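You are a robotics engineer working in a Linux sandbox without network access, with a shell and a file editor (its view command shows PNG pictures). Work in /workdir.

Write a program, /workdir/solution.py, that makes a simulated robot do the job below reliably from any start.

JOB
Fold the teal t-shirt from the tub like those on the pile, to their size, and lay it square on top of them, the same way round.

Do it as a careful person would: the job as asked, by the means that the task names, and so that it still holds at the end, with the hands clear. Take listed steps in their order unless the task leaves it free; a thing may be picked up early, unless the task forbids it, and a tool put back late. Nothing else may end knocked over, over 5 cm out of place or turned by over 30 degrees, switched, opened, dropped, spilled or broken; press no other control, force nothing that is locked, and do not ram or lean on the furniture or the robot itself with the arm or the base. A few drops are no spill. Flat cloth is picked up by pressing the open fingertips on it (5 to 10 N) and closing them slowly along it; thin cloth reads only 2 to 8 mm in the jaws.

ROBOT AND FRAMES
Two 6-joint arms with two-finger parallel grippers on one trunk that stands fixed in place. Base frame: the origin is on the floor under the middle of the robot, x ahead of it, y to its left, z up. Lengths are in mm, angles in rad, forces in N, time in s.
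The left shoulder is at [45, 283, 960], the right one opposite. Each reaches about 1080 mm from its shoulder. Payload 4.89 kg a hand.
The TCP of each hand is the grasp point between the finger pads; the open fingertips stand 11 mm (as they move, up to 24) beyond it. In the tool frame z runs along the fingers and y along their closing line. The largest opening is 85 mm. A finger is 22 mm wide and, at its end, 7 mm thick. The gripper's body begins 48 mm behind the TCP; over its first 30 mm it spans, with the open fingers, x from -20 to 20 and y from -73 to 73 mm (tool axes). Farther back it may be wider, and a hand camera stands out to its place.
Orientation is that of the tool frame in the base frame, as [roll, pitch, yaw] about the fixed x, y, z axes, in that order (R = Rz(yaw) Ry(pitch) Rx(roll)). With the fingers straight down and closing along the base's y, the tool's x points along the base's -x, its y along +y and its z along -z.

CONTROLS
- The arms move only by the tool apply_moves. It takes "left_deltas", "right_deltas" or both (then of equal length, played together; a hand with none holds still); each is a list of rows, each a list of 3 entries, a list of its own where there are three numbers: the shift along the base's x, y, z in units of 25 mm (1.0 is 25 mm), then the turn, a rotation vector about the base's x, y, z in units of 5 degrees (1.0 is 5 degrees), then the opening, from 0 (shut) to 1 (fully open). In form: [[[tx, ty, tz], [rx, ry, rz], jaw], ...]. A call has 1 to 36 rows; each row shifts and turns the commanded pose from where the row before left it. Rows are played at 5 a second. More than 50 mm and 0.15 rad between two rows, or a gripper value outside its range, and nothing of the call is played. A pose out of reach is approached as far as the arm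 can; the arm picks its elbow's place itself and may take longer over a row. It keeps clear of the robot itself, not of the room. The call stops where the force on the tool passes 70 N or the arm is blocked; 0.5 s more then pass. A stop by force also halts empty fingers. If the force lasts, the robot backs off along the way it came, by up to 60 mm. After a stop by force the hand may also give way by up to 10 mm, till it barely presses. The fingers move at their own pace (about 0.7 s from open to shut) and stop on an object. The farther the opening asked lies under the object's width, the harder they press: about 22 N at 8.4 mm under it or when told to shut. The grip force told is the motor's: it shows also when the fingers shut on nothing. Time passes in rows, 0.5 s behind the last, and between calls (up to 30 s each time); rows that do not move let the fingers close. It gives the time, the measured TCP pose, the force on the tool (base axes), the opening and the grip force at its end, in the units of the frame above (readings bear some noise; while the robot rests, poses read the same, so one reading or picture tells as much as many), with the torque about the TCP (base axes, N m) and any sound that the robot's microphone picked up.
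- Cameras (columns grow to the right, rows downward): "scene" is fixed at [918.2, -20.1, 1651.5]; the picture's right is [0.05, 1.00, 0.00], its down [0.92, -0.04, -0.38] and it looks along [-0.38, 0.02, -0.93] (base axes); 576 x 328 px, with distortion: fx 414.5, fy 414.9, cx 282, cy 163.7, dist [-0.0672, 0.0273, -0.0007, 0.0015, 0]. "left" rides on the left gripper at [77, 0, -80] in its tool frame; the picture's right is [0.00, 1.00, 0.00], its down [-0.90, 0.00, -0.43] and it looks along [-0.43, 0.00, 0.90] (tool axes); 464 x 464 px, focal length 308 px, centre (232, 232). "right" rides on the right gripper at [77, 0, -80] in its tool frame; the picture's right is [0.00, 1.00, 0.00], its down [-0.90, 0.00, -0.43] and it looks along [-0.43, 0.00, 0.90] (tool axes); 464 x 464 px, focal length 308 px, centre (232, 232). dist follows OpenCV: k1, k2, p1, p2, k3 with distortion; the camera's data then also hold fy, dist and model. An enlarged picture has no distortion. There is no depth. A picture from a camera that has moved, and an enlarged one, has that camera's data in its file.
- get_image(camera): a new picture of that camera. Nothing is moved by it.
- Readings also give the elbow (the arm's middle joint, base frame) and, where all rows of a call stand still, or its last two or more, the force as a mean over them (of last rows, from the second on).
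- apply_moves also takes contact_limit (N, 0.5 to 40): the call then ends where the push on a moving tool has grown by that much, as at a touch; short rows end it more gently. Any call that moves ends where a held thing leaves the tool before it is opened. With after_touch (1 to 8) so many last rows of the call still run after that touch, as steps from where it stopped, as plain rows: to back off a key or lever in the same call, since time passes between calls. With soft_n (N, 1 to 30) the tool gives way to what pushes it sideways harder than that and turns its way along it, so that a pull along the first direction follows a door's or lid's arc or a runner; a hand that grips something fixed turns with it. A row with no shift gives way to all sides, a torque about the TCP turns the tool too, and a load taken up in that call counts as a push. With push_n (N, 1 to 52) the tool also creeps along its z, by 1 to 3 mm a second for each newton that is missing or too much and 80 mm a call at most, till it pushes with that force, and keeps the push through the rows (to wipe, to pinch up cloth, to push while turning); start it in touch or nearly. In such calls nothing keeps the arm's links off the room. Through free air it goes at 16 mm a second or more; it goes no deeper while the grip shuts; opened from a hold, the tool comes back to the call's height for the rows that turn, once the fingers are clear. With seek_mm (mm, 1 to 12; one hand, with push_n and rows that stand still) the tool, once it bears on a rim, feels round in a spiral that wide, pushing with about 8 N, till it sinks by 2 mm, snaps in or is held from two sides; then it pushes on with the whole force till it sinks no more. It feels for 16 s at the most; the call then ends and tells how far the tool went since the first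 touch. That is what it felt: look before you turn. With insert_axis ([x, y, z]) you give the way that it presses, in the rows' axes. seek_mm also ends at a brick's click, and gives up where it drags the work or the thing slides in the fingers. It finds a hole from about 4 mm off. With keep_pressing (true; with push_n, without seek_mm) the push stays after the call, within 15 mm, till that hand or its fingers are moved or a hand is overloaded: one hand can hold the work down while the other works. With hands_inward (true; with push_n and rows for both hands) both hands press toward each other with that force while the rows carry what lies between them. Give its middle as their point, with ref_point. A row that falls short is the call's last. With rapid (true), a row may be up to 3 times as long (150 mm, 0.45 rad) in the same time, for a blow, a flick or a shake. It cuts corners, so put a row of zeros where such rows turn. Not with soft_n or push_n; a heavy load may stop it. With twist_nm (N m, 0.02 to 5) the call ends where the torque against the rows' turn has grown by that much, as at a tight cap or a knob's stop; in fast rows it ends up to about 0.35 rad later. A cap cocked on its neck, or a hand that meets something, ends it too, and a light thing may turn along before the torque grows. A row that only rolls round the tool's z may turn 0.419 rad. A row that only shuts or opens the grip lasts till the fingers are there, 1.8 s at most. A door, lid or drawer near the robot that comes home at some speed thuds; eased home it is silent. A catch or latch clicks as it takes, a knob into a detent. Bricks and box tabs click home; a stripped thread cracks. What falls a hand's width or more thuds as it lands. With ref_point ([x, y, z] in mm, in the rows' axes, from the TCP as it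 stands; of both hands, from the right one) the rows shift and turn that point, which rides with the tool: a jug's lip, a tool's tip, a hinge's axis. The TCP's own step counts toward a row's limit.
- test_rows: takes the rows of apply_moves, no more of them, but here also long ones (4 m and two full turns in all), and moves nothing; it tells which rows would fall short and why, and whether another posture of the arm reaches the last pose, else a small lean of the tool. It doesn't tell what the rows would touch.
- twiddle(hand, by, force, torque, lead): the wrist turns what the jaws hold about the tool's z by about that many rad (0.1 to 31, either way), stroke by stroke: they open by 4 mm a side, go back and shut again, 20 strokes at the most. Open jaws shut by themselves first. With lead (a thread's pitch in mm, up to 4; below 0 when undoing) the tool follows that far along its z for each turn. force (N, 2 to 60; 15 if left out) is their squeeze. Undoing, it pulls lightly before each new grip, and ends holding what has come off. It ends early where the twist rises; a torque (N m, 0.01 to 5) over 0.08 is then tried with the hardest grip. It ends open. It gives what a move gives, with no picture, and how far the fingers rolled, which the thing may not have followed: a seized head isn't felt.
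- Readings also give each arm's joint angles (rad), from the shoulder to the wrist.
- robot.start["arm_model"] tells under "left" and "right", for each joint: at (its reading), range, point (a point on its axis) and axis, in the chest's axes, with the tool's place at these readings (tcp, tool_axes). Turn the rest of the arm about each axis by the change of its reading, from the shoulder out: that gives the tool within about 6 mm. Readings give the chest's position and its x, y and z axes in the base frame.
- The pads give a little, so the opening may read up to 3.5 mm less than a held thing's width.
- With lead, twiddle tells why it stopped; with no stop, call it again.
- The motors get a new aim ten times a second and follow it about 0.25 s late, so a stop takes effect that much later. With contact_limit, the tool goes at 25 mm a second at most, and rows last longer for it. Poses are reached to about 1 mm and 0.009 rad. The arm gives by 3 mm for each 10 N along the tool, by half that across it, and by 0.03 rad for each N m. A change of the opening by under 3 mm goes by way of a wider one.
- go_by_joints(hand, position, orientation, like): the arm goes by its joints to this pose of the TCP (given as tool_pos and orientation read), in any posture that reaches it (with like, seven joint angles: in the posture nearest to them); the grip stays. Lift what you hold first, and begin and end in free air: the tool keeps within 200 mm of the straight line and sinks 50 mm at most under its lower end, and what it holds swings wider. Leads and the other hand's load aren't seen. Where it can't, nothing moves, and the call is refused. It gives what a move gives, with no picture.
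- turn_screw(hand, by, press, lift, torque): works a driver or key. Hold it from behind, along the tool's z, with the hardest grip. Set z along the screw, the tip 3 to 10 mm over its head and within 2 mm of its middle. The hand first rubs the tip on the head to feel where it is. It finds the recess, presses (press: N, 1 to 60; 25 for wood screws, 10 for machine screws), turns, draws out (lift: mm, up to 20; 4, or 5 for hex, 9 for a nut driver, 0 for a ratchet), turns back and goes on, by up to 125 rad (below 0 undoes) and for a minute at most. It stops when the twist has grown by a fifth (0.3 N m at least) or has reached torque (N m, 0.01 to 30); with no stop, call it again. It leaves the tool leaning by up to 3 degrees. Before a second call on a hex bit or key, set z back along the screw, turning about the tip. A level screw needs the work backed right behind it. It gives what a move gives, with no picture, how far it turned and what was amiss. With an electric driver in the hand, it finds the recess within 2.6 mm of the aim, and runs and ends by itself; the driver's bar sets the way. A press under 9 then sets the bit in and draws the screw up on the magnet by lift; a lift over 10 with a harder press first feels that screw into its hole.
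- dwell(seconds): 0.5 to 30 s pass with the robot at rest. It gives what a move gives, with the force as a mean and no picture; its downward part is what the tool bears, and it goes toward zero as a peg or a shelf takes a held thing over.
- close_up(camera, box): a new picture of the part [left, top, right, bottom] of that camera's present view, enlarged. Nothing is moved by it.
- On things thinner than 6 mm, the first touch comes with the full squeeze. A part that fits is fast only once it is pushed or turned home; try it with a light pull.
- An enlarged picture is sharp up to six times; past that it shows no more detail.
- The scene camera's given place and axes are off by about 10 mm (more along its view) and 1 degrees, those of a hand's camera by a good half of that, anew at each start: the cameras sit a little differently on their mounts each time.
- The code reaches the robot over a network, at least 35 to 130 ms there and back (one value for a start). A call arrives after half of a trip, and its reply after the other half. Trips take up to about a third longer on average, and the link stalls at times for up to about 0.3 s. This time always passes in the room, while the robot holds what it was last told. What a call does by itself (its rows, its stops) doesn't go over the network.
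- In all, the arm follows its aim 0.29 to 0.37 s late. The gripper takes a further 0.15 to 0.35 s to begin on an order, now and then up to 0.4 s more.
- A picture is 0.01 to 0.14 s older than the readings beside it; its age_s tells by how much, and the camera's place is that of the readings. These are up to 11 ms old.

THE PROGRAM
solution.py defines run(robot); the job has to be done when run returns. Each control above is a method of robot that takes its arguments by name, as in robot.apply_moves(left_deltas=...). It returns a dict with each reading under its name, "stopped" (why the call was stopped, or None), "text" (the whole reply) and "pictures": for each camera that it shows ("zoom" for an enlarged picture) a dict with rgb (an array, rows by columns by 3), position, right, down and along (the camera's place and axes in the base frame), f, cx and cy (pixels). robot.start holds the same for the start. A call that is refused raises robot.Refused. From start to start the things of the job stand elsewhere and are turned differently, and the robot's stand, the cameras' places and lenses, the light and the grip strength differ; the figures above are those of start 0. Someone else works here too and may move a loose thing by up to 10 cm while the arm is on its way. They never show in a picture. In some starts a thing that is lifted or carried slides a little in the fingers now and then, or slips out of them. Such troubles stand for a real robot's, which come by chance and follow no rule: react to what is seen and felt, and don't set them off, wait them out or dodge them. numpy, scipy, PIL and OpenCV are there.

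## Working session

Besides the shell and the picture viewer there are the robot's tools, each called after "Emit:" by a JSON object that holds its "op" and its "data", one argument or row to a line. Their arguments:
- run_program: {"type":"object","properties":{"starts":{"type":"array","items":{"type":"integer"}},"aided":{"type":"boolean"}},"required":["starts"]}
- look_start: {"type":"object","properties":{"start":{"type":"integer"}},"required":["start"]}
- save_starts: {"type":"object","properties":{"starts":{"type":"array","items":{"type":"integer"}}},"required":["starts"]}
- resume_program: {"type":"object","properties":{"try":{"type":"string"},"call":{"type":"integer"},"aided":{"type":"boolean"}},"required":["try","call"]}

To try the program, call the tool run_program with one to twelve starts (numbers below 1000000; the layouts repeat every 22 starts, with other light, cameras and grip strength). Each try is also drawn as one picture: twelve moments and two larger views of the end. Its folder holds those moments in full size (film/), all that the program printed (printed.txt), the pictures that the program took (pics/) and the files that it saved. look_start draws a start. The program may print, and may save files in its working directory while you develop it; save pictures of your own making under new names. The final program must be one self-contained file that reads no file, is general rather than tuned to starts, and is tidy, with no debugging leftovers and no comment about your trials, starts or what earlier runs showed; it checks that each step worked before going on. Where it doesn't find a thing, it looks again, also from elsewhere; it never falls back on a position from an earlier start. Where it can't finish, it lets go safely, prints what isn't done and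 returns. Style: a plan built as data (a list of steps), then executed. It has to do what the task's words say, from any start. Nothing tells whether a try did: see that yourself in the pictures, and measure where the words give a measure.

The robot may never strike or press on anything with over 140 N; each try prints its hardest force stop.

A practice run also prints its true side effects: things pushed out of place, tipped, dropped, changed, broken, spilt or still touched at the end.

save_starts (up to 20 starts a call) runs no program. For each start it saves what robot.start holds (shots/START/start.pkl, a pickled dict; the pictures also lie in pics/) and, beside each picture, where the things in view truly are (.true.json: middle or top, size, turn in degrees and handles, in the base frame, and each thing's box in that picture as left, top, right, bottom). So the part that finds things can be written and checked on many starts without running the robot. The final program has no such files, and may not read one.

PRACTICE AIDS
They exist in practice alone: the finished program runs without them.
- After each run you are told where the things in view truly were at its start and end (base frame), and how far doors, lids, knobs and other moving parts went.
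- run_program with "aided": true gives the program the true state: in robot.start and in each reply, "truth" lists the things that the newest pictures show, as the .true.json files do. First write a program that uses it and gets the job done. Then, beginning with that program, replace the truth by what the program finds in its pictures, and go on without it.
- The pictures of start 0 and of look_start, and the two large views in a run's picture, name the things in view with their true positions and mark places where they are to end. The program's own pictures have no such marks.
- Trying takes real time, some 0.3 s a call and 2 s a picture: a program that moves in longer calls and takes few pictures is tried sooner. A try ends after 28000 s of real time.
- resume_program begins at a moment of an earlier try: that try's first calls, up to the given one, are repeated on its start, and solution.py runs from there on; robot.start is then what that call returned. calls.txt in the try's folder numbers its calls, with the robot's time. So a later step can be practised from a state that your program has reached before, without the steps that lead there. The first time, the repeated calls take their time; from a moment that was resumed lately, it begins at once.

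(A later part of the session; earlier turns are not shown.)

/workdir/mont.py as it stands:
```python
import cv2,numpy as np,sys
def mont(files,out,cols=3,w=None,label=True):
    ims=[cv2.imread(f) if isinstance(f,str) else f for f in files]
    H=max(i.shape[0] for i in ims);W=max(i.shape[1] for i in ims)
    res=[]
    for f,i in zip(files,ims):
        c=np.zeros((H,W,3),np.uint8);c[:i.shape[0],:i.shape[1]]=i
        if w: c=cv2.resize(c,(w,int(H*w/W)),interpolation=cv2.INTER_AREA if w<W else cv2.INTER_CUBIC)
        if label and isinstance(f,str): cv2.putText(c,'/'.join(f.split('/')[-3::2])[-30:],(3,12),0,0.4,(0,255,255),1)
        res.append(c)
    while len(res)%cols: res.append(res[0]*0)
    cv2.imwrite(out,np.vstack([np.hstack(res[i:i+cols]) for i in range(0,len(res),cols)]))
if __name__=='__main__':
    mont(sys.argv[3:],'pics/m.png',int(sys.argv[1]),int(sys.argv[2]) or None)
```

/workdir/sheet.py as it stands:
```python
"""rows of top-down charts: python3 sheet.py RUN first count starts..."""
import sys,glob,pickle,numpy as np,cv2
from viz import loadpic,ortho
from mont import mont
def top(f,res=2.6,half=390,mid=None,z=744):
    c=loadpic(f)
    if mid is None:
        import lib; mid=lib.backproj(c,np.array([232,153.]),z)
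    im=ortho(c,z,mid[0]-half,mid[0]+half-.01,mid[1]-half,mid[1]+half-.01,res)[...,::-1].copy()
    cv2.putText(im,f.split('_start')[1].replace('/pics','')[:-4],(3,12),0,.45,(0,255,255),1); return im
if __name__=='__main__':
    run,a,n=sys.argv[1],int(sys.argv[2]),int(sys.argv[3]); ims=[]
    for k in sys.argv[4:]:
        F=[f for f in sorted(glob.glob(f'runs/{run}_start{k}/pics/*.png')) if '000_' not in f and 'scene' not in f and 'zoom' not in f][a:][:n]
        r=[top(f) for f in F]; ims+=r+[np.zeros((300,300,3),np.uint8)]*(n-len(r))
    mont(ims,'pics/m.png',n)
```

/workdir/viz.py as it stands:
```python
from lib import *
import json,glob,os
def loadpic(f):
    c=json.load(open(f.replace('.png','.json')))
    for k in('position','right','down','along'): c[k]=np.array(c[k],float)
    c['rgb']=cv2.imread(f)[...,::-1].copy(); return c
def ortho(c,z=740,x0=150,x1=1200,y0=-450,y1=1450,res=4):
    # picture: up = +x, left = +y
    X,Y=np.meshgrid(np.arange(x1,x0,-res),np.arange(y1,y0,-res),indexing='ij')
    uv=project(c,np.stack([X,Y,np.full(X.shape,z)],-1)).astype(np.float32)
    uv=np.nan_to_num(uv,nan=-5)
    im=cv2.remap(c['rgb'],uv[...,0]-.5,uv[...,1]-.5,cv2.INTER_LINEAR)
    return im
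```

```bash
cd /workdir; python3 dry.py 7 8 13 19 >/dev/null; grep -E '^(STAGE|plan|    [lr]|[0-9]+ )' log.txt | cut -c1-420 | grep -v -A0 'XXXX' | awk '/first fold/{p=1} /^[0-9]/{p=0;print} p' | grep -v -A2 'pull' | head -90
```

```text
7 ('B', -1, 'V1')
STAGE first fold B
plan 0.2s strain [0.0, 0.0, 0.0, 0.0, 0.0, 0.0, 0.0]
    r [462,274,738,-106,1,2] [462,274,888,-107,4,4] [646,236,1010,-98,13,11] [831,201,1113,-91,32,25] [659,216,926,-91,26,8] [497,230,778,-92,32,1] [462,233,755,-93,31,0]
    l [584,674,738,-107,0,0] [584,674,888,-107,1,0] [726,647,1010,-101,3,2] [867,617,1113,-96,10,2] [695,632,926,-96,19,-2] [534,646,778,-96,29,-4] [499,649,755,-95,30,-3]
STAGE second fold
plan 0.2s strain [0.0, 0.0, 0.0, 0.0, 0.0, 0.0]
    r [667,230,738,85,0,0] [622,234,818,85,0,0] [552,240,903,86,1,1] [572,238,863,85,-5,3] [642,232,783,85,-16,12] [673,229,757,84,-15,15]
    l [704,645,738,-95,0,0] [659,649,818,-95,0,0] [590,655,903,-95,0,0] [610,653,863,-95,-10,-1] [679,647,783,-96,-25,2] [710,644,757,-94,-31,2]
STAGE half fold; strip 458 203 -95 top 234.24879395969546
plan 0.4s strain [0.0, 0.0, 0.0, 0.0, 0.0, 0.0, 0.0]
    l [673,420,738,-5,0,0] [673,420,988,-5,-3,-1] [657,298,1000,-4,-5,-2] [641,176,993,-5,-6,0] [651,288,866,-7,-4,-16] [660,390,778,-7,-3,-28] [663,425,755,-7,-1,-27]
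    r [506,435,738,15,26,7] [506,435,988,4,18,19] [490,313,1000,0,10,10] [475,191,993,-1,9,8] [485,303,866,-3,10,-2] [494,405,778,-2,14,3] [497,440,755,1,14,11]
STAGE tow V1 packet 228 203 -95 [580.15179635 324.6102314 ]
plan 0.2s strain [0.0, 0.0, 0.0, 0.0, 0.0, 0.0, 0.0, 0.0, 0.0, 0.0, 0.0, 0.0, 0.0]
    l [673,413,738,-137,-15,-14] [676,480,762,-124,-11,-17] [684,548,762,-116,-9,-18] [694,622,762,-110,-7,-19] [702,702,762,-105,-5,-19] [706,786,762,-101,-4,-20] [703,871,768,-96,-2,-19] [691,956,792,-91,2,-17] [667,1036,799,-84,7,-13] [629,1107,799,-77,11,-8] [573,1163,799,-66,18,-7] [499,1195,799,-52,17,-8] [414,1194,789,-33,20,-7]
STAGE press
8 ('B', 0, 'V2')
STAGE first fold B
plan 0.2s strain [0.0, 0.0, 0.0, 0.0, 0.0, 0.0, 0.0]
    r [480,205,741,-82,0,2] [480,205,891,-82,2,4] [626,200,1014,-88,9,9] [771,198,1116,-94,21,22] [599,213,928,-95,22,7] [437,227,781,-94,31,3] [402,230,758,-95,29,-1]
    l [427,615,741,-83,0,0] [427,615,891,-83,0,0] [617,614,1014,-89,0,0] [807,610,1116,-95,1,1] [635,625,928,-96,15,0] [473,640,781,-95,29,-3] [439,643,758,-94,30,-3]
STAGE second fold
plan 0.2s strain [0.0, 0.0, 0.0, 0.0, 0.0, 0.0]
    r [606,213,741,-95,0,0] [561,217,821,-95,0,0] [491,222,906,-95,0,0] [511,221,866,-95,-8,2] [581,215,786,-94,-22,5] [612,212,760,-92,-23,7]
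    l [639,623,741,-95,0,0] [594,627,821,-95,0,0] [524,633,906,-95,0,0] [544,631,866,-95,-11,1] [614,625,786,-97,-26,3] [645,623,760,-96,-30,2]
STAGE half fold; strip 455 201 85 top 232.26111136152633
plan 0.2s strain [0.0, 0.0, 0.0, 0.0, 0.0, 0.0, 0.0]
    l [445,449,741,-20,13,-5] [445,449,991,-11,5,-4] [534,450,1004,-51,2,0] [655,415,996,-95,-1,1] [543,422,868,-94,9,-4] [441,430,781,-96,13,-6] [406,432,758,-98,6,-9]
    r [609,435,741,211,31,19] [609,435,991,189,25,29] [642,325,1004,135,15,17] [644,250,996,87,6,8] [531,258,868,87,18,3] [429,265,781,86,29,2] [394,268,758,87,26,5]
STAGE tow V2 packet 227 201 -4 [514.61071864 356.95691562]
plan 0.2s strain [0.0, 0.0, 0.0, 0.0, 0.0, 0.0, 0.0, 0.0, 0.0, 0.0, 0.0, 0.0, 0.0]
    l [520,440,741,86,-1,-20] [500,490,765,93,1,-20] [483,545,765,97,2,-20] [466,604,765,99,3,-20] [450,667,765,101,4,-20] [435,733,765,101,4,-20] [422,802,765,101,4,-20] [411,873,777,100,4,-20] [405,944,796,99,3,-20] [403,1015,800,95,3,-20] [408,1085,800,92,2,-18] [422,1151,800,88,1,-14] [446,1213,790,82,4,-3]
STAGE pull
plan 0.1s strain [0.0, 0.0, 0.0]
    l [344,1201,778,-44,0,0] [344,1201,790,-44,0,0] [352,1226,788,-52,0,0]
13 ('A1', 1, 'V1')
STAGE first fold A1
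plan 0.3s strain [0.0, 0.0, 0.0, 0.0, 0.0, 0.0, 0.0, 0.0, 0.0, 0.0, 0.0]
    r [489,-56,742,52,0,0] [489,-56,892,52,0,0] [389,6,1064,33,0,0] [289,85,1217,15,0,0] [502,19,980,15,-14,4] [705,-43,782,15,-27,8] [738,-53,759,14,-28,9] [712,-51,769,15,-10,1] [686,-49,784,15,0,0] [659,-46,776,15,15,-1] [633,-44,758,15,28,-2]
    l [380,258,742,-3,0,0] [380,258,892,-3,0,0] [383,338,1064,-21,0,0] [386,402,1217,-39,0,0] [599,337,980,-39,-14,4] [802,274,782,-39,-22,8] [836,264,759,-40,-19,8] [775,269,803,-39,-5,1] [714,275,840,-39,0,0] [653,280,822,-39,15,-1] [592,285,758,-39,28,-2]
STAGE second fold
plan 0.1s strain [0.0, 0.0, 0.0, 0.0, 0.0]
    r [431,-22,742,36,9,6] [457,-24,768,37,8,1] [483,-26,784,38,-1,1] [509,-29,776,37,-15,1] [535,-31,762,37,-28,3]
    l [392,306,742,-15,5,-1] [452,301,803,-15,6,-1] [513,295,839,-15,-1,-1] [573,290,821,-15,-15,1] [634,284,762,-15,-28,3]
STAGE half fold; strip 454 200 85 top 232.40306564283563
plan 0.2s strain [0.0, 0.0, 0.0, 0.0, 0.0]
    l [687,375,742,73,-8,-27] [678,278,839,78,-15,-18] [669,181,898,79,-15,-6] [660,85,869,80,-13,11] [651,-12,766,80,-13,22]
    r [537,392,742,72,3,10] [527,294,841,78,9,1] [518,196,900,82,11,6] [509,98,870,83,14,19] [500,-1,766,82,14,31]
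STAGE tow V1 packet 226 202 -95 [582.44740603  73.38110942]
plan 0.2s strain [0.0, 0.0, 0.0, 0.0, 0.0, 0.0, 0.0, 0.0, 0.0, 0.0, 0.0, 0.0, 0.0]
    l [675,160,742,43,-15,-14] [685,223,766,53,-12,-16] [703,289,766,60,-10,-17] [723,362,766,65,-9,-18] [741,441,766,69,-7,-19] [755,525,766,73,-6,-19] [762,611,776,78,-4,-20] [757,695,799,83,-2,-20] [739,775,802,90,0,-20] [702,844,802,100,3,-20] [642,895,802,113,8,-18] [560,914,802,132,13,-15] [470,897,792,153,18,-9]
STAGE press
19 ('A2', 1, 'V1')
STAGE first fold A2
plan 0.2s strain [0.0, 0.0, 0.0, 0.0, 0.0, 0.0, 0.0]
    r [445,-260,741,-83,0,0] [445,-260,891,-83,0,0] [340,-234,1014,-89,0,0] [234,-206,1116,-95,0,0] [406,-221,928,-95,-15,1] [567,-235,781,-95,-28,2] [602,-238,758,-95,-30,3]
    l [397,158,741,-83,0,0] [397,158,891,-83,0,0] [334,186,1014,-89,0,0] [270,213,1116,-95,0,0] [442,198,928,-95,-15,1] [604,184,781,-95,-28,2] [639,181,758,-96,-28,4]
STAGE second fold
plan 0.1s strain [0.0, 0.0, 0.0, 0.0, 0.0]
    r [331,-234,741,-142,0,0] [360,-237,770,-142,5,0] [388,-239,787,-144,-1,0] [417,-242,778,-143,-15,1] [446,-244,761,-143,-28,2]
    l [293,97,741,-14,16,-4] [355,91,803,-15,11,-2] [417,86,841,-15,0,0] [479,80,822,-15,-15,1] [541,75,761,-15,-28,2]
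STAGE half fold; strip 458 202 85 top 233.9718353279791
plan 0.2s strain [0.0, 0.0, 0.0, 0.0, 0.0]
    l [435,180,741,-112,3,8] [427,84,837,-104,14,-1] [418,-12,895,-102,15,5] [410,-108,866,-95,20,17] [401,-204,765,-95,20,26]
    r [589,163,741,71,-8,-22] [580,69,836,81,-10,-15] [572,-26,893,80,-10,-3] [564,-120,864,83,-7,14] [555,-215,765,85,-7,26]
STAGE tow V1 packet 229 204 -95 [ 485.14138838 -135.79669855]
plan 0.2s strain [0.0, 0.0, 0.0, 0.0, 0.0, 0.0, 0.0, 0.0, 0.0, 0.0, 0.0, 0.0, 0.0]
    l [578,-47,741,44,-14,-14] [570,24,765,59,-10,-17] [563,91,765,70,-7,-19] [556,159,765,77,-4,-20] [549,232,765,83,-2,-20] [539,309,765,88,-1,-20] [524,388,771,92,1,-20] [505,467,792,96,2,-20] [480,546,800,100,4,-20] [449,620,800,105,5,-19] [411,688,800,110,7,-19] [365,746,800,116,9,-18] [310,790,790,124,11,-17]
STAGE press
```

Emit:
{"op": "run_program", "data": {
  "starts": [0,1,3,5,7,8,9,12,13,19,20,21],
  "aided": true
}}

```text
start 0: the program ran to its end; ended at 322 s after 113 calls; force stops 0; side effects: ts tub was pushed out of place; picture: runs/015_start0/film.png
truly, at the start (base frame, mm): teal t-shirt middle [806.0, 35.0, 777.0], its own corners (two of the hem, then the upper outer ends) [[820.0, -47.0, 742.0], [780.0, 31.0, 741.0], [896.0, 85.0, 741.0], [750.0, -40.0, 742.0]], the middle of its top edge [847.0, 134.0, 742.0], 16% lying open; washing tub middle [479.0, 142.0, 775.0], turned 24.0 degrees
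truly, at the end (base frame, mm): teal t-shirt middle [586.0, 238.0, 749.0], its own corners (two of the hem, then the upper outer ends) [[728.0, 356.0, 751.0], [550.0, 412.0, 762.0], [358.0, 318.0, 742.0], [754.0, 48.0, 756.0]], the middle of its top edge [496.0, 87.0, 742.0], 67% lying open; washing tub middle [918.0, 496.0, 775.0], turned 90.0 degrees; blue straining cloth middle [891.0, 782.0, 755.0], its own corners [[860.0, 858.0, 741.0], [960.0, 825.0, 744.0], [966.0, 653.0, 741.0], [800.0, 808.0, 741.0]], 30% lying open

start 1: the program ran to its end; ended at 177 s after 70 calls; force stops 0; side effects: ts tub was pushed out of place; picture: runs/015_start1/film.png
truly, at the start (base frame, mm): teal t-shirt middle [772.0, 19.0, 777.0], its own corners (two of the hem, then the upper outer ends) [[745.0, -59.0, 742.0], [747.0, 28.0, 741.0], [875.0, 20.0, 741.0], [687.0, -21.0, 742.0]], the middle of its top edge [855.0, 87.0, 742.0], 16% lying open; washing tub middle [442.0, 89.0, 775.0], turned 10.0 degrees
truly, at the end (base frame, mm): teal t-shirt middle [636.0, 9.0, 757.0], its own corners (two of the hem, then the upper outer ends) [[621.0, -69.0, 763.0], [382.0, -17.0, 746.0], [530.0, -81.0, 742.0], [720.0, 207.0, 756.0]], the middle of its top edge [675.0, -14.0, 767.0], 29% lying open

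start 3: the program ran to its end; ended at 345 s after 131 calls; force stops 0; side effects: none; picture: runs/015_start3/film.png
truly, at the start (base frame, mm): teal t-shirt middle [660.0, -15.0, 777.0], its own corners (two of the hem, then the upper outer ends) [[635.0, -94.0, 741.0], [635.0, -6.0, 741.0], [763.0, -12.0, 741.0], [575.0, -56.0, 742.0]], the middle of its top edge [741.0, 54.0, 742.0], 16% lying open; washing tub middle [415.0, 16.0, 775.0], turned 7.0 degrees
truly, at the end (base frame, mm): teal t-shirt middle [444.0, 810.0, 781.0], its own corners (two of the hem, then the upper outer ends) [[507.0, 897.0, 757.0], [514.0, 873.0, 760.0], [444.0, 813.0, 778.0], [459.0, 773.0, 791.0]], the middle of its top edge [533.0, 868.0, 782.0], 21% lying open; washing tub middle [434.0, 6.0, 775.0], turned 8.0 degrees

start 5: the program ran to its end; ended at 336 s after 120 calls; force stops 0; side effects: none; picture: runs/015_start5/film.png
truly, at the start (base frame, mm): teal t-shirt middle [775.0, 190.0, 777.0], its own corners (two of the hem, then the upper outer ends) [[735.0, 118.0, 742.0], [753.0, 204.0, 741.0], [877.0, 173.0, 741.0], [684.0, 167.0, 742.0]], the middle of its top edge [869.0, 242.0, 742.0], 16% lying open; washing tub middle [487.0, 320.0, 775.0], turned 17.0 degrees
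truly, at the end (base frame, mm): teal t-shirt middle [484.0, 895.0, 778.0], its own corners (two of the hem, then the upper outer ends) [[623.0, 805.0, 742.0], [443.0, 690.0, 745.0], [497.0, 759.0, 759.0], [538.0, 979.0, 795.0]], the middle of its top edge [552.0, 939.0, 783.0], 39% lying open; washing tub middle [492.0, 311.0, 775.0], turned 17.0 degrees

start 7: the program ran to its end; ended at 319 s after 113 calls; force stops 0; side effects: ts tub was pushed out of place; picture: runs/015_start7/film.png
truly, at the start (base frame, mm): teal t-shirt middle [866.0, 281.0, 777.0], its own corners (two of the hem, then the upper outer ends) [[836.0, 204.0, 742.0], [842.0, 291.0, 741.0], [969.0, 276.0, 741.0], [779.0, 246.0, 742.0]], the middle of its top edge [952.0, 344.0, 742.0], 16% lying open; washing tub middle [527.0, 326.0, 775.0], turned -27.0 degrees
truly, at the end (base frame, mm): teal t-shirt middle [658.0, 428.0, 748.0], its own corners (two of the hem, then the upper outer ends) [[379.0, 393.0, 759.0], [495.0, 654.0, 745.0], [855.0, 568.0, 747.0], [663.0, 295.0, 746.0]], the middle of its top edge [842.0, 342.0, 742.0], 76% lying open; washing tub middle [1005.0, 745.0, 775.0], turned -90.0 degrees

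start 8: the program ran to its end; ended at 332 s after 113 calls; force stops 0; side effects: ts tub was pushed out of place; picture: runs/015_start8/film.png
truly, at the start (base frame, mm): teal t-shirt middle [702.0, 300.0, 777.0], its own corners (two of the hem, then the upper outer ends) [[685.0, 219.0, 742.0], [677.0, 307.0, 741.0], [805.0, 313.0, 741.0], [622.0, 252.0, 742.0]], the middle of its top edge [777.0, 376.0, 743.0], 16% lying open; washing tub middle [412.0, 339.0, 775.0], turned -22.0 degrees
truly, at the end (base frame, mm): teal t-shirt middle [607.0, 423.0, 749.0], its own corners (two of the hem, then the upper outer ends) [[420.0, 611.0, 754.0], [339.0, 376.0, 748.0], [565.0, 302.0, 775.0], [819.0, 595.0, 754.0]], the middle of its top edge [776.0, 331.0, 742.0], 69% lying open; washing tub middle [917.0, 745.0, 775.0], turned -90.0 degrees

start 9: the program ran to its end; ended at 253 s after 103 calls; force stops 0; side effects: none; picture: runs/015_start9/film.png
truly, at the start (base frame, mm): teal t-shirt middle [869.0, 190.0, 777.0], its own corners (two of the hem, then the upper outer ends) [[890.0, 110.0, 741.0], [843.0, 184.0, 741.0], [954.0, 248.0, 741.0], [819.0, 110.0, 742.0]], the middle of its top edge [901.0, 292.0, 742.0], 16% lying open; washing tub middle [590.0, 314.0, 775.0], turned 17.0 degrees
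truly, at the end (base frame, mm): washing tub middle [594.0, 308.0, 775.0], turned 19.0 degrees

start 12: the program ran to its end; ended at 245 s after 88 calls; force stops 0; side effects: ts tub was pushed out of place; picture: runs/015_start12/film.png
truly, at the start (base frame, mm): teal t-shirt middle [703.0, 311.0, 777.0], its own corners (two of the hem, then the upper outer ends) [[693.0, 228.0, 741.0], [677.0, 314.0, 741.0], [803.0, 333.0, 741.0], [628.0, 254.0, 742.0]], the middle of its top edge [770.0, 394.0, 742.0], 16% lying open; washing tub middle [486.0, 401.0, 775.0], turned 0.0 degrees
truly, at the end (base frame, mm): teal t-shirt middle [304.0, 469.0, 761.0], its own corners (two of the hem, then the upper outer ends) [[217.0, 571.0, 713.0], [427.0, 567.0, 743.0], [280.0, 567.0, 741.0], [323.0, 220.0, 746.0]], the middle of its top edge [286.0, 335.0, 741.0], 27% lying open

start 13: the program ran to its end; ended at 307 s after 113 calls; force stops 0; side effects: ts tub was pushed out of place; picture: runs/015_start13/film.png
truly, at the start (base frame, mm): teal t-shirt middle [796.0, 66.0, 777.0], its own corners (two of the hem, then the upper outer ends) [[783.0, -16.0, 741.0], [770.0, 71.0, 741.0], [897.0, 84.0, 741.0], [719.0, 13.0, 742.0]], the middle of its top edge [866.0, 146.0, 742.0], 16% lying open; washing tub middle [574.0, 138.0, 775.0], turned 30.0 degrees
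truly, at the end (base frame, mm): teal t-shirt middle [690.0, 116.0, 749.0], its own corners (two of the hem, then the upper outer ends) [[550.0, 5.0, 742.0], [834.0, -46.0, 749.0], [866.0, 241.0, 745.0], [418.0, 159.0, 748.0]], the middle of its top edge [664.0, 302.0, 742.0], 64% lying open; washing tub middle [1007.0, 494.0, 775.0], turned 90.0 degrees

start 19: the program ran to its end; ended at 331 s after 113 calls; force stops 0; side effects: ts tub was pushed out of place; picture: runs/015_start19/film.png
truly, at the start (base frame, mm): teal t-shirt middle [737.0, -187.0, 777.0], its own corners (two of the hem, then the upper outer ends) [[734.0, -270.0, 741.0], [711.0, -185.0, 741.0], [835.0, -156.0, 741.0], [667.0, -250.0, 742.0]], the middle of its top edge [796.0, -98.0, 742.0], 16% lying open; washing tub middle [375.0, -73.0, 775.0], turned -36.0 degrees
truly, at the end (base frame, mm): teal t-shirt middle [556.0, -58.0, 747.0], its own corners (two of the hem, then the upper outer ends) [[737.0, -197.0, 756.0], [743.0, 56.0, 781.0], [398.0, 103.0, 751.0], [474.0, -217.0, 745.0]], the middle of its top edge [347.0, -49.0, 742.0], 77% lying open; washing tub middle [874.0, 296.0, 775.0], turned -89.0 degrees

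start 20: the program ran to its end; ended at 307 s after 113 calls; force stops 0; side effects: ts tub was pushed out of place; picture: runs/015_start20/film.png
truly, at the start (base frame, mm): teal t-shirt middle [784.0, -93.0, 777.0], its own corners (two of the hem, then the upper outer ends) [[779.0, -176.0, 741.0], [757.0, -90.0, 741.0], [882.0, -64.0, 741.0], [712.0, -154.0, 742.0]], the middle of its top edge [845.0, -5.0, 742.0], 16% lying open; washing tub middle [423.0, 6.0, 775.0], turned -19.0 degrees
truly, at the end (base frame, mm): teal t-shirt middle [574.0, 74.0, 749.0], its own corners (two of the hem, then the upper outer ends) [[648.0, -157.0, 749.0], [459.0, -127.0, 742.0], [341.0, 124.0, 742.0], [729.0, 201.0, 749.0]], the middle of its top edge [568.0, 247.0, 746.0], 72% lying open; washing tub middle [915.0, 393.0, 775.0], turned -90.0 degrees

start 21: the program ran to its end; ended at 161 s after 67 calls; force stops 0; side effects: ts tub was pushed out of place; ts shirt is still touched; picture: runs/015_start21/film.png
truly, at the start (base frame, mm): teal t-shirt middle [832.0, 106.0, 777.0], its own corners (two of the hem, then the upper outer ends) [[850.0, 25.0, 742.0], [806.0, 100.0, 741.0], [919.0, 160.0, 741.0], [780.0, 27.0, 742.0]], the middle of its top edge [867.0, 206.0, 742.0], 16% lying open; washing tub middle [575.0, 216.0, 775.0], turned -10.0 degrees
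truly, at the end (base frame, mm): teal t-shirt middle [568.0, 351.0, 754.0], its own corners (two of the hem, then the upper outer ends) [[559.0, 260.0, 748.0], [343.0, 421.0, 742.0], [334.0, 361.0, 746.0], [833.0, 304.0, 755.0]], the middle of its top edge [588.0, 281.0, 750.0], 32% lying open; washing tub middle [1005.0, 545.0, 775.0], turned -90.0 degrees
```

```bash
cd /workdir; for k in 0 1 3 5 7 8 9 12 13 19 20 21; do echo "== $k"; grep -E '^(STAGE|BODY|RESULT|edge|centre|corner|[A-Za-z_.]*Trouble|[A-Za-z]*Error)' runs/015_start$k/log.txt | cut -c1-200; tail -n 1 runs/015_start$k/log.txt | cut -c1-100; done
```

```text
== 0
STAGE shake
STAGE apex keep -1
BODY score 0.96 W 356 L 394 way -69 area 92212 badge False [[3.37, 0.62, 3.04, 3.56, 30.0, 1.08], [0.63, 0.34, 0.5, 0.96, 30.0, 1.08]]
STAGE flip
BODY score 0.85 W 324 L 325 way 108 area 80888 badge False [[3.4, 2.55, 4.12, 1.22, 3.74, 1.31], [13.28, 2.43, 0.15, 1.72, 0.69, 1.31]]
STAGE end
BODY score 0.93 W 322 L 466 way 168 area 128208 badge False [[2.95, 2.27, 1.44, 0.29, 30.0, 0.91], [0.76, 2.59, 1.75, 0.84, 30.0, 0.91]]
STAGE side
BODY score 0.92 W 281 L 402 way 96 area 117428 badge False [[6.19, 1.04, 0.75, 0.68, 0.3, 1.06], [0.2, 0.77, 0.43, 0.29, 2.45, 1.06]]
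STAGE end
BODY score 0.85 W 255 L 417 way 174 area 103612 badge False [[0.76, 0.21, 0.02, 0.85, 30.0, 1.02], [0.25, 0.23, 0.19, 0.96, 1.48, 1.02]]
STAGE side
BODY score 0.96 W 326 L 427 way -102 area 140572 badge False [[0.29, 1.97, 0.42, 0.94, 1.17, 1.0], [1.91, 1.26, 1.05, 2.6, 0.38, 1.0]]
STAGE flip

== 1
STAGE shake
STAGE apex keep -1
BODY score 0.73 W 311 L 332 way 15 area 60868 badge False [[12.25, 0.56, 5.03, 4.13, 0.17, 1.28], [16.66, 0.61, 5.33, 0.85, 22.06, 1.28]]
STAGE side
BODY score 0.65 W 356 L 303 way 87 area 49108 badge False [[7.09, 2.46, 4.85, 1.14, 0.32, 1.4], [13.61, 2.51, 5.87, 8.22, 30.0, 1.4]]

== 3
STAGE shake
STAGE apex keep -1
BODY score 0.87 W 305 L 462 way -123 area 143388 badge [325.0, 50.0] [[0.19, 4.88, 4.23, 1.47, 0.56, 0.92], [0.24, 2.1, 0.44, 1.06, 0.31, 0.92]]
STAGE end
BODY score 0.99 W 337 L 356 way -3 area 124496 badge False [[0.19, 0.59, 0.13, 0.79, 0.49, 1.19], [1.0, 1.0, 1.1, 0.13, 0.34, 1.19]]
STAGE side
BODY score 1.0 W 342 L 464 way 99 area 165244 badge False [[0.18, 0.42, 0.06, 0.55, 0.32, 0.92], [0.25, 0.57, 0.85, 0.69, 0.78, 0.92]]
STAGE flip
BODY score 1.0 W 326 L 469 way 84 area 159260 badge [327.0, 33.0] [[0.66, 0.82, 0.01, 1.07, 0.29, 0.91], [0.25, 0.32, 0.16, 1.6, 0.58, 0.91]]
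centre line [ 559.8398144  -192.04386946] 92.07953719334903
STAGE first fold A1
edge stray 10.1 bearing 90
STAGE second fold
STAGE half fold; strip 433 186 85 top 236.2062182756984
STAGE tow V3 packet 209 203 -105 [541.48563628 -72.2495607 ]
RESULT 192 148 [-9. 72.] 30.4
STAGE press
RESULT 194 166 [ 1. 43.] 16.5
#131 t=345.3 real=3025 n=5 l=[413,96,892] F=[-1,1,-1] w=33.8  ([[507,897,757],[514,873,760],[444,813
== 5
STAGE shake
STAGE apex keep 1
BODY score 1.0 W 342 L 336 way -9 area 119372 badge False [[0.18, 0.21, 0.4, 0.45, 2.1, 1.26], [0.32, 0.25, 0.14, 0.51, 0.33, 1.26]]
STAGE side
BODY score 0.99 W 339 L 469 way 96 area 165172 badge False [[0.68, 0.32, 1.19, 0.75, 0.48, 0.91], [0.34, 0.59, 0.18, 0.64, 0.72, 0.91]]
STAGE flip
BODY score 1.0 W 334 L 453 way 93 area 154120 badge [318.0, 13.0] [[0.33, 0.81, 0.11, 0.9, 0.31, 0.94], [0.54, 1.03, 0.11, 0.3, 0.66, 0.94]]
centre line [585.72334935  64.54963311] 95.31471643123739
STAGE first fold B
edge stray 43.3 bearing 94
STAGE second fold
STAGE half fold; strip 446 208 86 top 236.00135812863954
STAGE tow V2 packet 223 244 -8 [499.88876704 243.43640365]
RESULT 236 244 [ 23. -56.] -29.5
STAGE press
RESULT 236 246 [ 22. -52.] -29.2
#120 t=336.0 real=2949 n=5 l=[463,400,892] F=[0,0,0] w=33.9  ([[623,805,742],[443,690,745],[497,759,
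== 7
STAGE shake
STAGE apex keep -1
BODY score 0.86 W 324 L 460 way -69 area 91596 badge False [[4.83, 5.94, 4.09, 2.56, 1.53, 0.92], [20.82, 4.44, 0.45, 0.17, 30.0, 0.92]]
STAGE flip
BODY score 0.77 W 308 L 422 way -48 area 92488 badge False [[2.29, 1.91, 3.98, 0.63, 0.5, 1.01], [5.35, 1.9, 4.16, 3.44, 0.46, 1.01]]
STAGE side
BODY score 0.96 W 312 L 415 way -99 area 136208 badge [297.0, -2.0] [[0.19, 1.16, 0.64, 1.19, 0.35, 1.02], [6.56, 0.63, 2.11, 2.17, 0.34, 1.02]]
STAGE flip
BODY score 0.95 W 304 L 438 way -105 area 137544 badge False [[0.49, 0.57, 0.78, 1.21, 0.32, 0.97], [5.74, 0.27, 3.19, 3.37, 0.88, 0.97]]
STAGE flip
BODY score 0.84 W 325 L 428 way -111 area 135700 badge [301.0, -1.0] [[0.21, 1.92, 1.18, 1.12, 0.8, 0.99], [6.54, 0.34, 4.86, 3.35, 2.88, 0.99]]
STAGE flip
BODY score 0.86 W 336 L 414 way 102 area 130148 badge False [[3.54, 3.25, 4.71, 0.98, 30.0, 1.03], [6.01, 2.45, 1.54, 3.44, 2.08, 1.03]]
STAGE end

== 8
STAGE shake
STAGE apex keep -1
BODY score 0.81 W 329 L 433 way -75 area 83228 badge False [[21.28, 6.59, 4.26, 1.84, 1.65, 0.98], [11.36, 5.06, 3.23, 7.34, 30.0, 0.98]]
STAGE flip
BODY score 0.82 W 267 L 410 way -30 area 89808 badge False [[1.7, 0.59, 0.94, 2.09, 0.38, 1.04], [1.06, 0.47, 1.34, 2.03, 25.87, 1.04]]
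STAGE side
BODY score 0.75 W 352 L 383 way 36 area 78836 badge False [[0.76, 1.7, 3.27, 3.01, 30.0, 1.11], [1.46, 6.04, 4.04, 1.67, 30.0, 1.11]]
STAGE side
BODY score 0.94 W 303 L 442 way 171 area 125932 badge False [[1.11, 1.67, 0.12, 0.8, 30.0, 0.96], [0.22, 2.55, 0.33, 2.99, 30.0, 0.96]]
STAGE side
BODY score 0.95 W 309 L 442 way -102 area 143112 badge False [[0.84, 0.26, 0.16, 2.07, 0.84, 0.96], [0.74, 1.18, 1.46, 1.3, 0.38, 0.96]]
STAGE flip
BODY score 0.91 W 369 L 443 way 171 area 125456 badge [206.0, 54.0] [[1.9, 1.92, 0.21, 0.66, 30.0, 0.96], [1.28, 0.72, 0.27, 0.69, 30.0, 0.96]]
STAGE side

== 9
STAGE shake
STAGE apex keep -1
BODY score 1.01 W 343 L 424 way -102 area 146384 badge [273.0, 35.0] [[0.19, 0.23, 0.1, 0.63, 0.59, 1.0], [0.16, 0.21, 0.2, 0.39, 0.39, 1.0]]
centre line [713.88223812 542.91601426] -95.50641582335884
STAGE first fold B
edge stray 33.8 bearing -88
STAGE second fold
STAGE half fold; strip 445 207 -93 top 231.08261720940718
STAGE tow V3 packet 229 235 -99 [579.41261236 225.58001139]
RESULT 168 164 [-4. 81.] 56.3
STAGE press
RESULT 166 185 [ 7. 37.] 42.0
#103 t=252.6 real=2316 n=5 l=[564,397,888] F=[0,0,1] w=34.1  ([[607,1146,749],[661,1114,758],[588,10
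== 12
STAGE shake
STAGE apex keep -1
BODY score 0.84 W 358 L 367 way 12 area 108400 badge [159.0, -35.0] [[4.75, 1.0, 0.65, 1.33, 0.41, 1.16], [3.22, 3.65, 4.99, 3.26, 4.94, 1.16]]
STAGE side
BODY score 0.82 W 329 L 433 way -45 area 83344 badge False [[0.41, 4.5, 3.73, 0.33, 30.0, 0.98], [2.05, 0.67, 4.3, 3.51, 30.0, 0.98]]
STAGE side
BODY score 0.92 W 329 L 233 way 99 area 64864 badge False [[12.44, 3.44, 2.34, 2.14, 0.49, 1.82], [11.33, 2.23, 3.75, 5.65, 0.37, 1.82]]
STAGE end
BODY score 0.63 W 347 L 228 way -24 area 44312 badge False [[9.41, 2.31, 5.79, 8.14, 2.13, 1.87], [12.63, 1.92, 5.48, 3.71, 30.0, 1.87]]

== 13
STAGE shake
STAGE apex keep -1
BODY score 0.91 W 318 L 359 way -165 area 78768 badge False [[8.07, 3.14, 3.14, 4.16, 0.59, 1.18], [1.56, 2.38, 0.29, 1.43, 30.0, 1.18]]
STAGE side
BODY score 0.9 W 355 L 458 way -171 area 115936 badge [214.0, 24.0] [[0.75, 4.11, 0.85, 0.37, 24.53, 0.93], [5.34, 5.21, 1.02, 3.76, 30.0, 0.93]]
STAGE side
BODY score 0.92 W 321 L 462 way 27 area 125804 badge False [[0.93, 0.9, 0.46, 2.34, 30.0, 0.92], [1.08, 4.5, 2.37, 1.43, 0.93, 0.92]]
STAGE side
BODY score 0.92 W 309 L 446 way 99 area 145888 badge False [[5.92, 3.11, 3.12, 1.28, 0.4, 0.95], [0.29, 2.65, 1.6, 0.6, 0.53, 0.95]]
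STAGE flip
BODY score 0.91 W 332 L 452 way 180 area 118728 badge [219.0, -28.0] [[0.41, 5.89, 0.4, 0.45, 5.92, 0.94], [1.15, 3.29, 0.96, 1.42, 30.0, 0.94]]
STAGE side
BODY score 0.94 W 324 L 352 way 180 area 108764 badge False [[3.46, 1.52, 0.15, 3.86, 2.9, 1.21], [1.78, 1.45, 1.02, 0.68, 1.62, 1.21]]
STAGE side

== 19
STAGE shake
STAGE apex keep -1
BODY score 1.0 W 343 L 348 way -3 area 124572 badge False [[0.21, 0.39, 0.18, 0.19, 0.47, 1.22], [0.23, 0.43, 0.4, 0.38, 0.35, 1.22]]
STAGE side
BODY score 0.98 W 347 L 455 way 99 area 161724 badge False [[0.75, 1.97, 0.6, 2.35, 0.36, 0.93], [0.73, 1.29, 0.19, 1.37, 0.77, 0.93]]
STAGE flip
BODY score 0.97 W 331 L 420 way 93 area 142240 badge [263.0, 40.0] [[7.44, 0.46, 1.69, 0.26, 0.33, 1.01], [0.61, 5.43, 0.34, 3.48, 0.55, 1.01]]
STAGE flip
BODY score 0.94 W 361 L 472 way 177 area 130996 badge False [[2.1, 0.62, 0.41, 1.77, 3.38, 0.9], [0.78, 3.4, 0.02, 2.79, 30.0, 0.9]]
STAGE side
BODY score 0.98 W 312 L 408 way 177 area 129096 badge [286.0, 7.0] [[0.44, 1.35, 0.01, 1.16, 0.58, 1.04], [0.37, 1.32, 0.98, 0.36, 1.25, 1.04]]
STAGE side
BODY score 0.87 W 350 L 468 way -177 area 117944 badge False [[1.35, 0.32, 1.55, 0.46, 0.97, 0.91], [3.45, 4.0, 3.06, 1.43, 30.0, 0.91]]
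STAGE side

== 20
STAGE shake
STAGE apex keep -1
BODY score 0.85 W 353 L 432 way 24 area 120440 badge [156.0, -34.0] [[5.1, 0.86, 0.36, 1.6, 0.61, 0.98], [3.23, 2.92, 5.08, 2.68, 30.0, 0.98]]
STAGE side
BODY score 0.9 W 309 L 508 way 165 area 125672 badge [120.0, 54.0] [[0.63, 2.33, 2.09, 1.02, 30.0, 0.84], [2.7, 0.67, 0.42, 1.96, 0.63, 0.84]]
STAGE side
BODY score 0.95 W 310 L 429 way -75 area 110100 badge False [[0.24, 0.6, 1.9, 1.46, 5.14, 0.99], [0.28, 0.54, 0.42, 0.42, 0.55, 0.99]]
STAGE end
BODY score 0.98 W 308 L 431 way 9 area 125156 badge False [[0.33, 0.72, 0.24, 0.97, 2.37, 0.99], [0.44, 0.46, 1.15, 0.9, 0.47, 0.99]]
STAGE side
BODY score 0.98 W 324 L 449 way 102 area 145928 badge False [[0.78, 0.29, 0.52, 0.31, 0.47, 0.95], [0.28, 2.57, 1.1, 1.33, 0.84, 0.95]]
STAGE flip
BODY score 0.98 W 322 L 428 way 99 area 141712 badge [308.0, 1.0] [[1.51, 1.11, 0.76, 2.05, 0.3, 0.99], [0.34, 0.64, 0.47, 0.51, 0.41, 0.99]]
STAGE flip

== 21
STAGE shake
STAGE apex keep -1
BODY score 0.84 W 350 L 450 way 24 area 134312 badge [168.0, -33.0] [[4.99, 0.7, 0.15, 2.14, 0.67, 0.94], [3.19, 3.24, 4.72, 3.51, 30.0, 0.94]]
STAGE side
```

```bash
cd /workdir; python3 sheet.py 015 13 8 0 1 3 5 7 8; python3 - <<'E'
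import cv2
i=cv2.imread('pics/m.png'); cv2.imwrite('pics/m1.png',cv2.resize(i,None,fx=.8,fy=.8,interpolation=cv2.INTER_AREA))
E
python3 sheet.py 015 13 8 9 12 13 19 20 21; python3 - <<'E'
import cv2
i=cv2.imread('pics/m.png'); cv2.imwrite('pics/m2.png',cv2.resize(i,None,fx=.8,fy=.8,interpolation=cv2.INTER_AREA))
E
```

```text
(no output)
```

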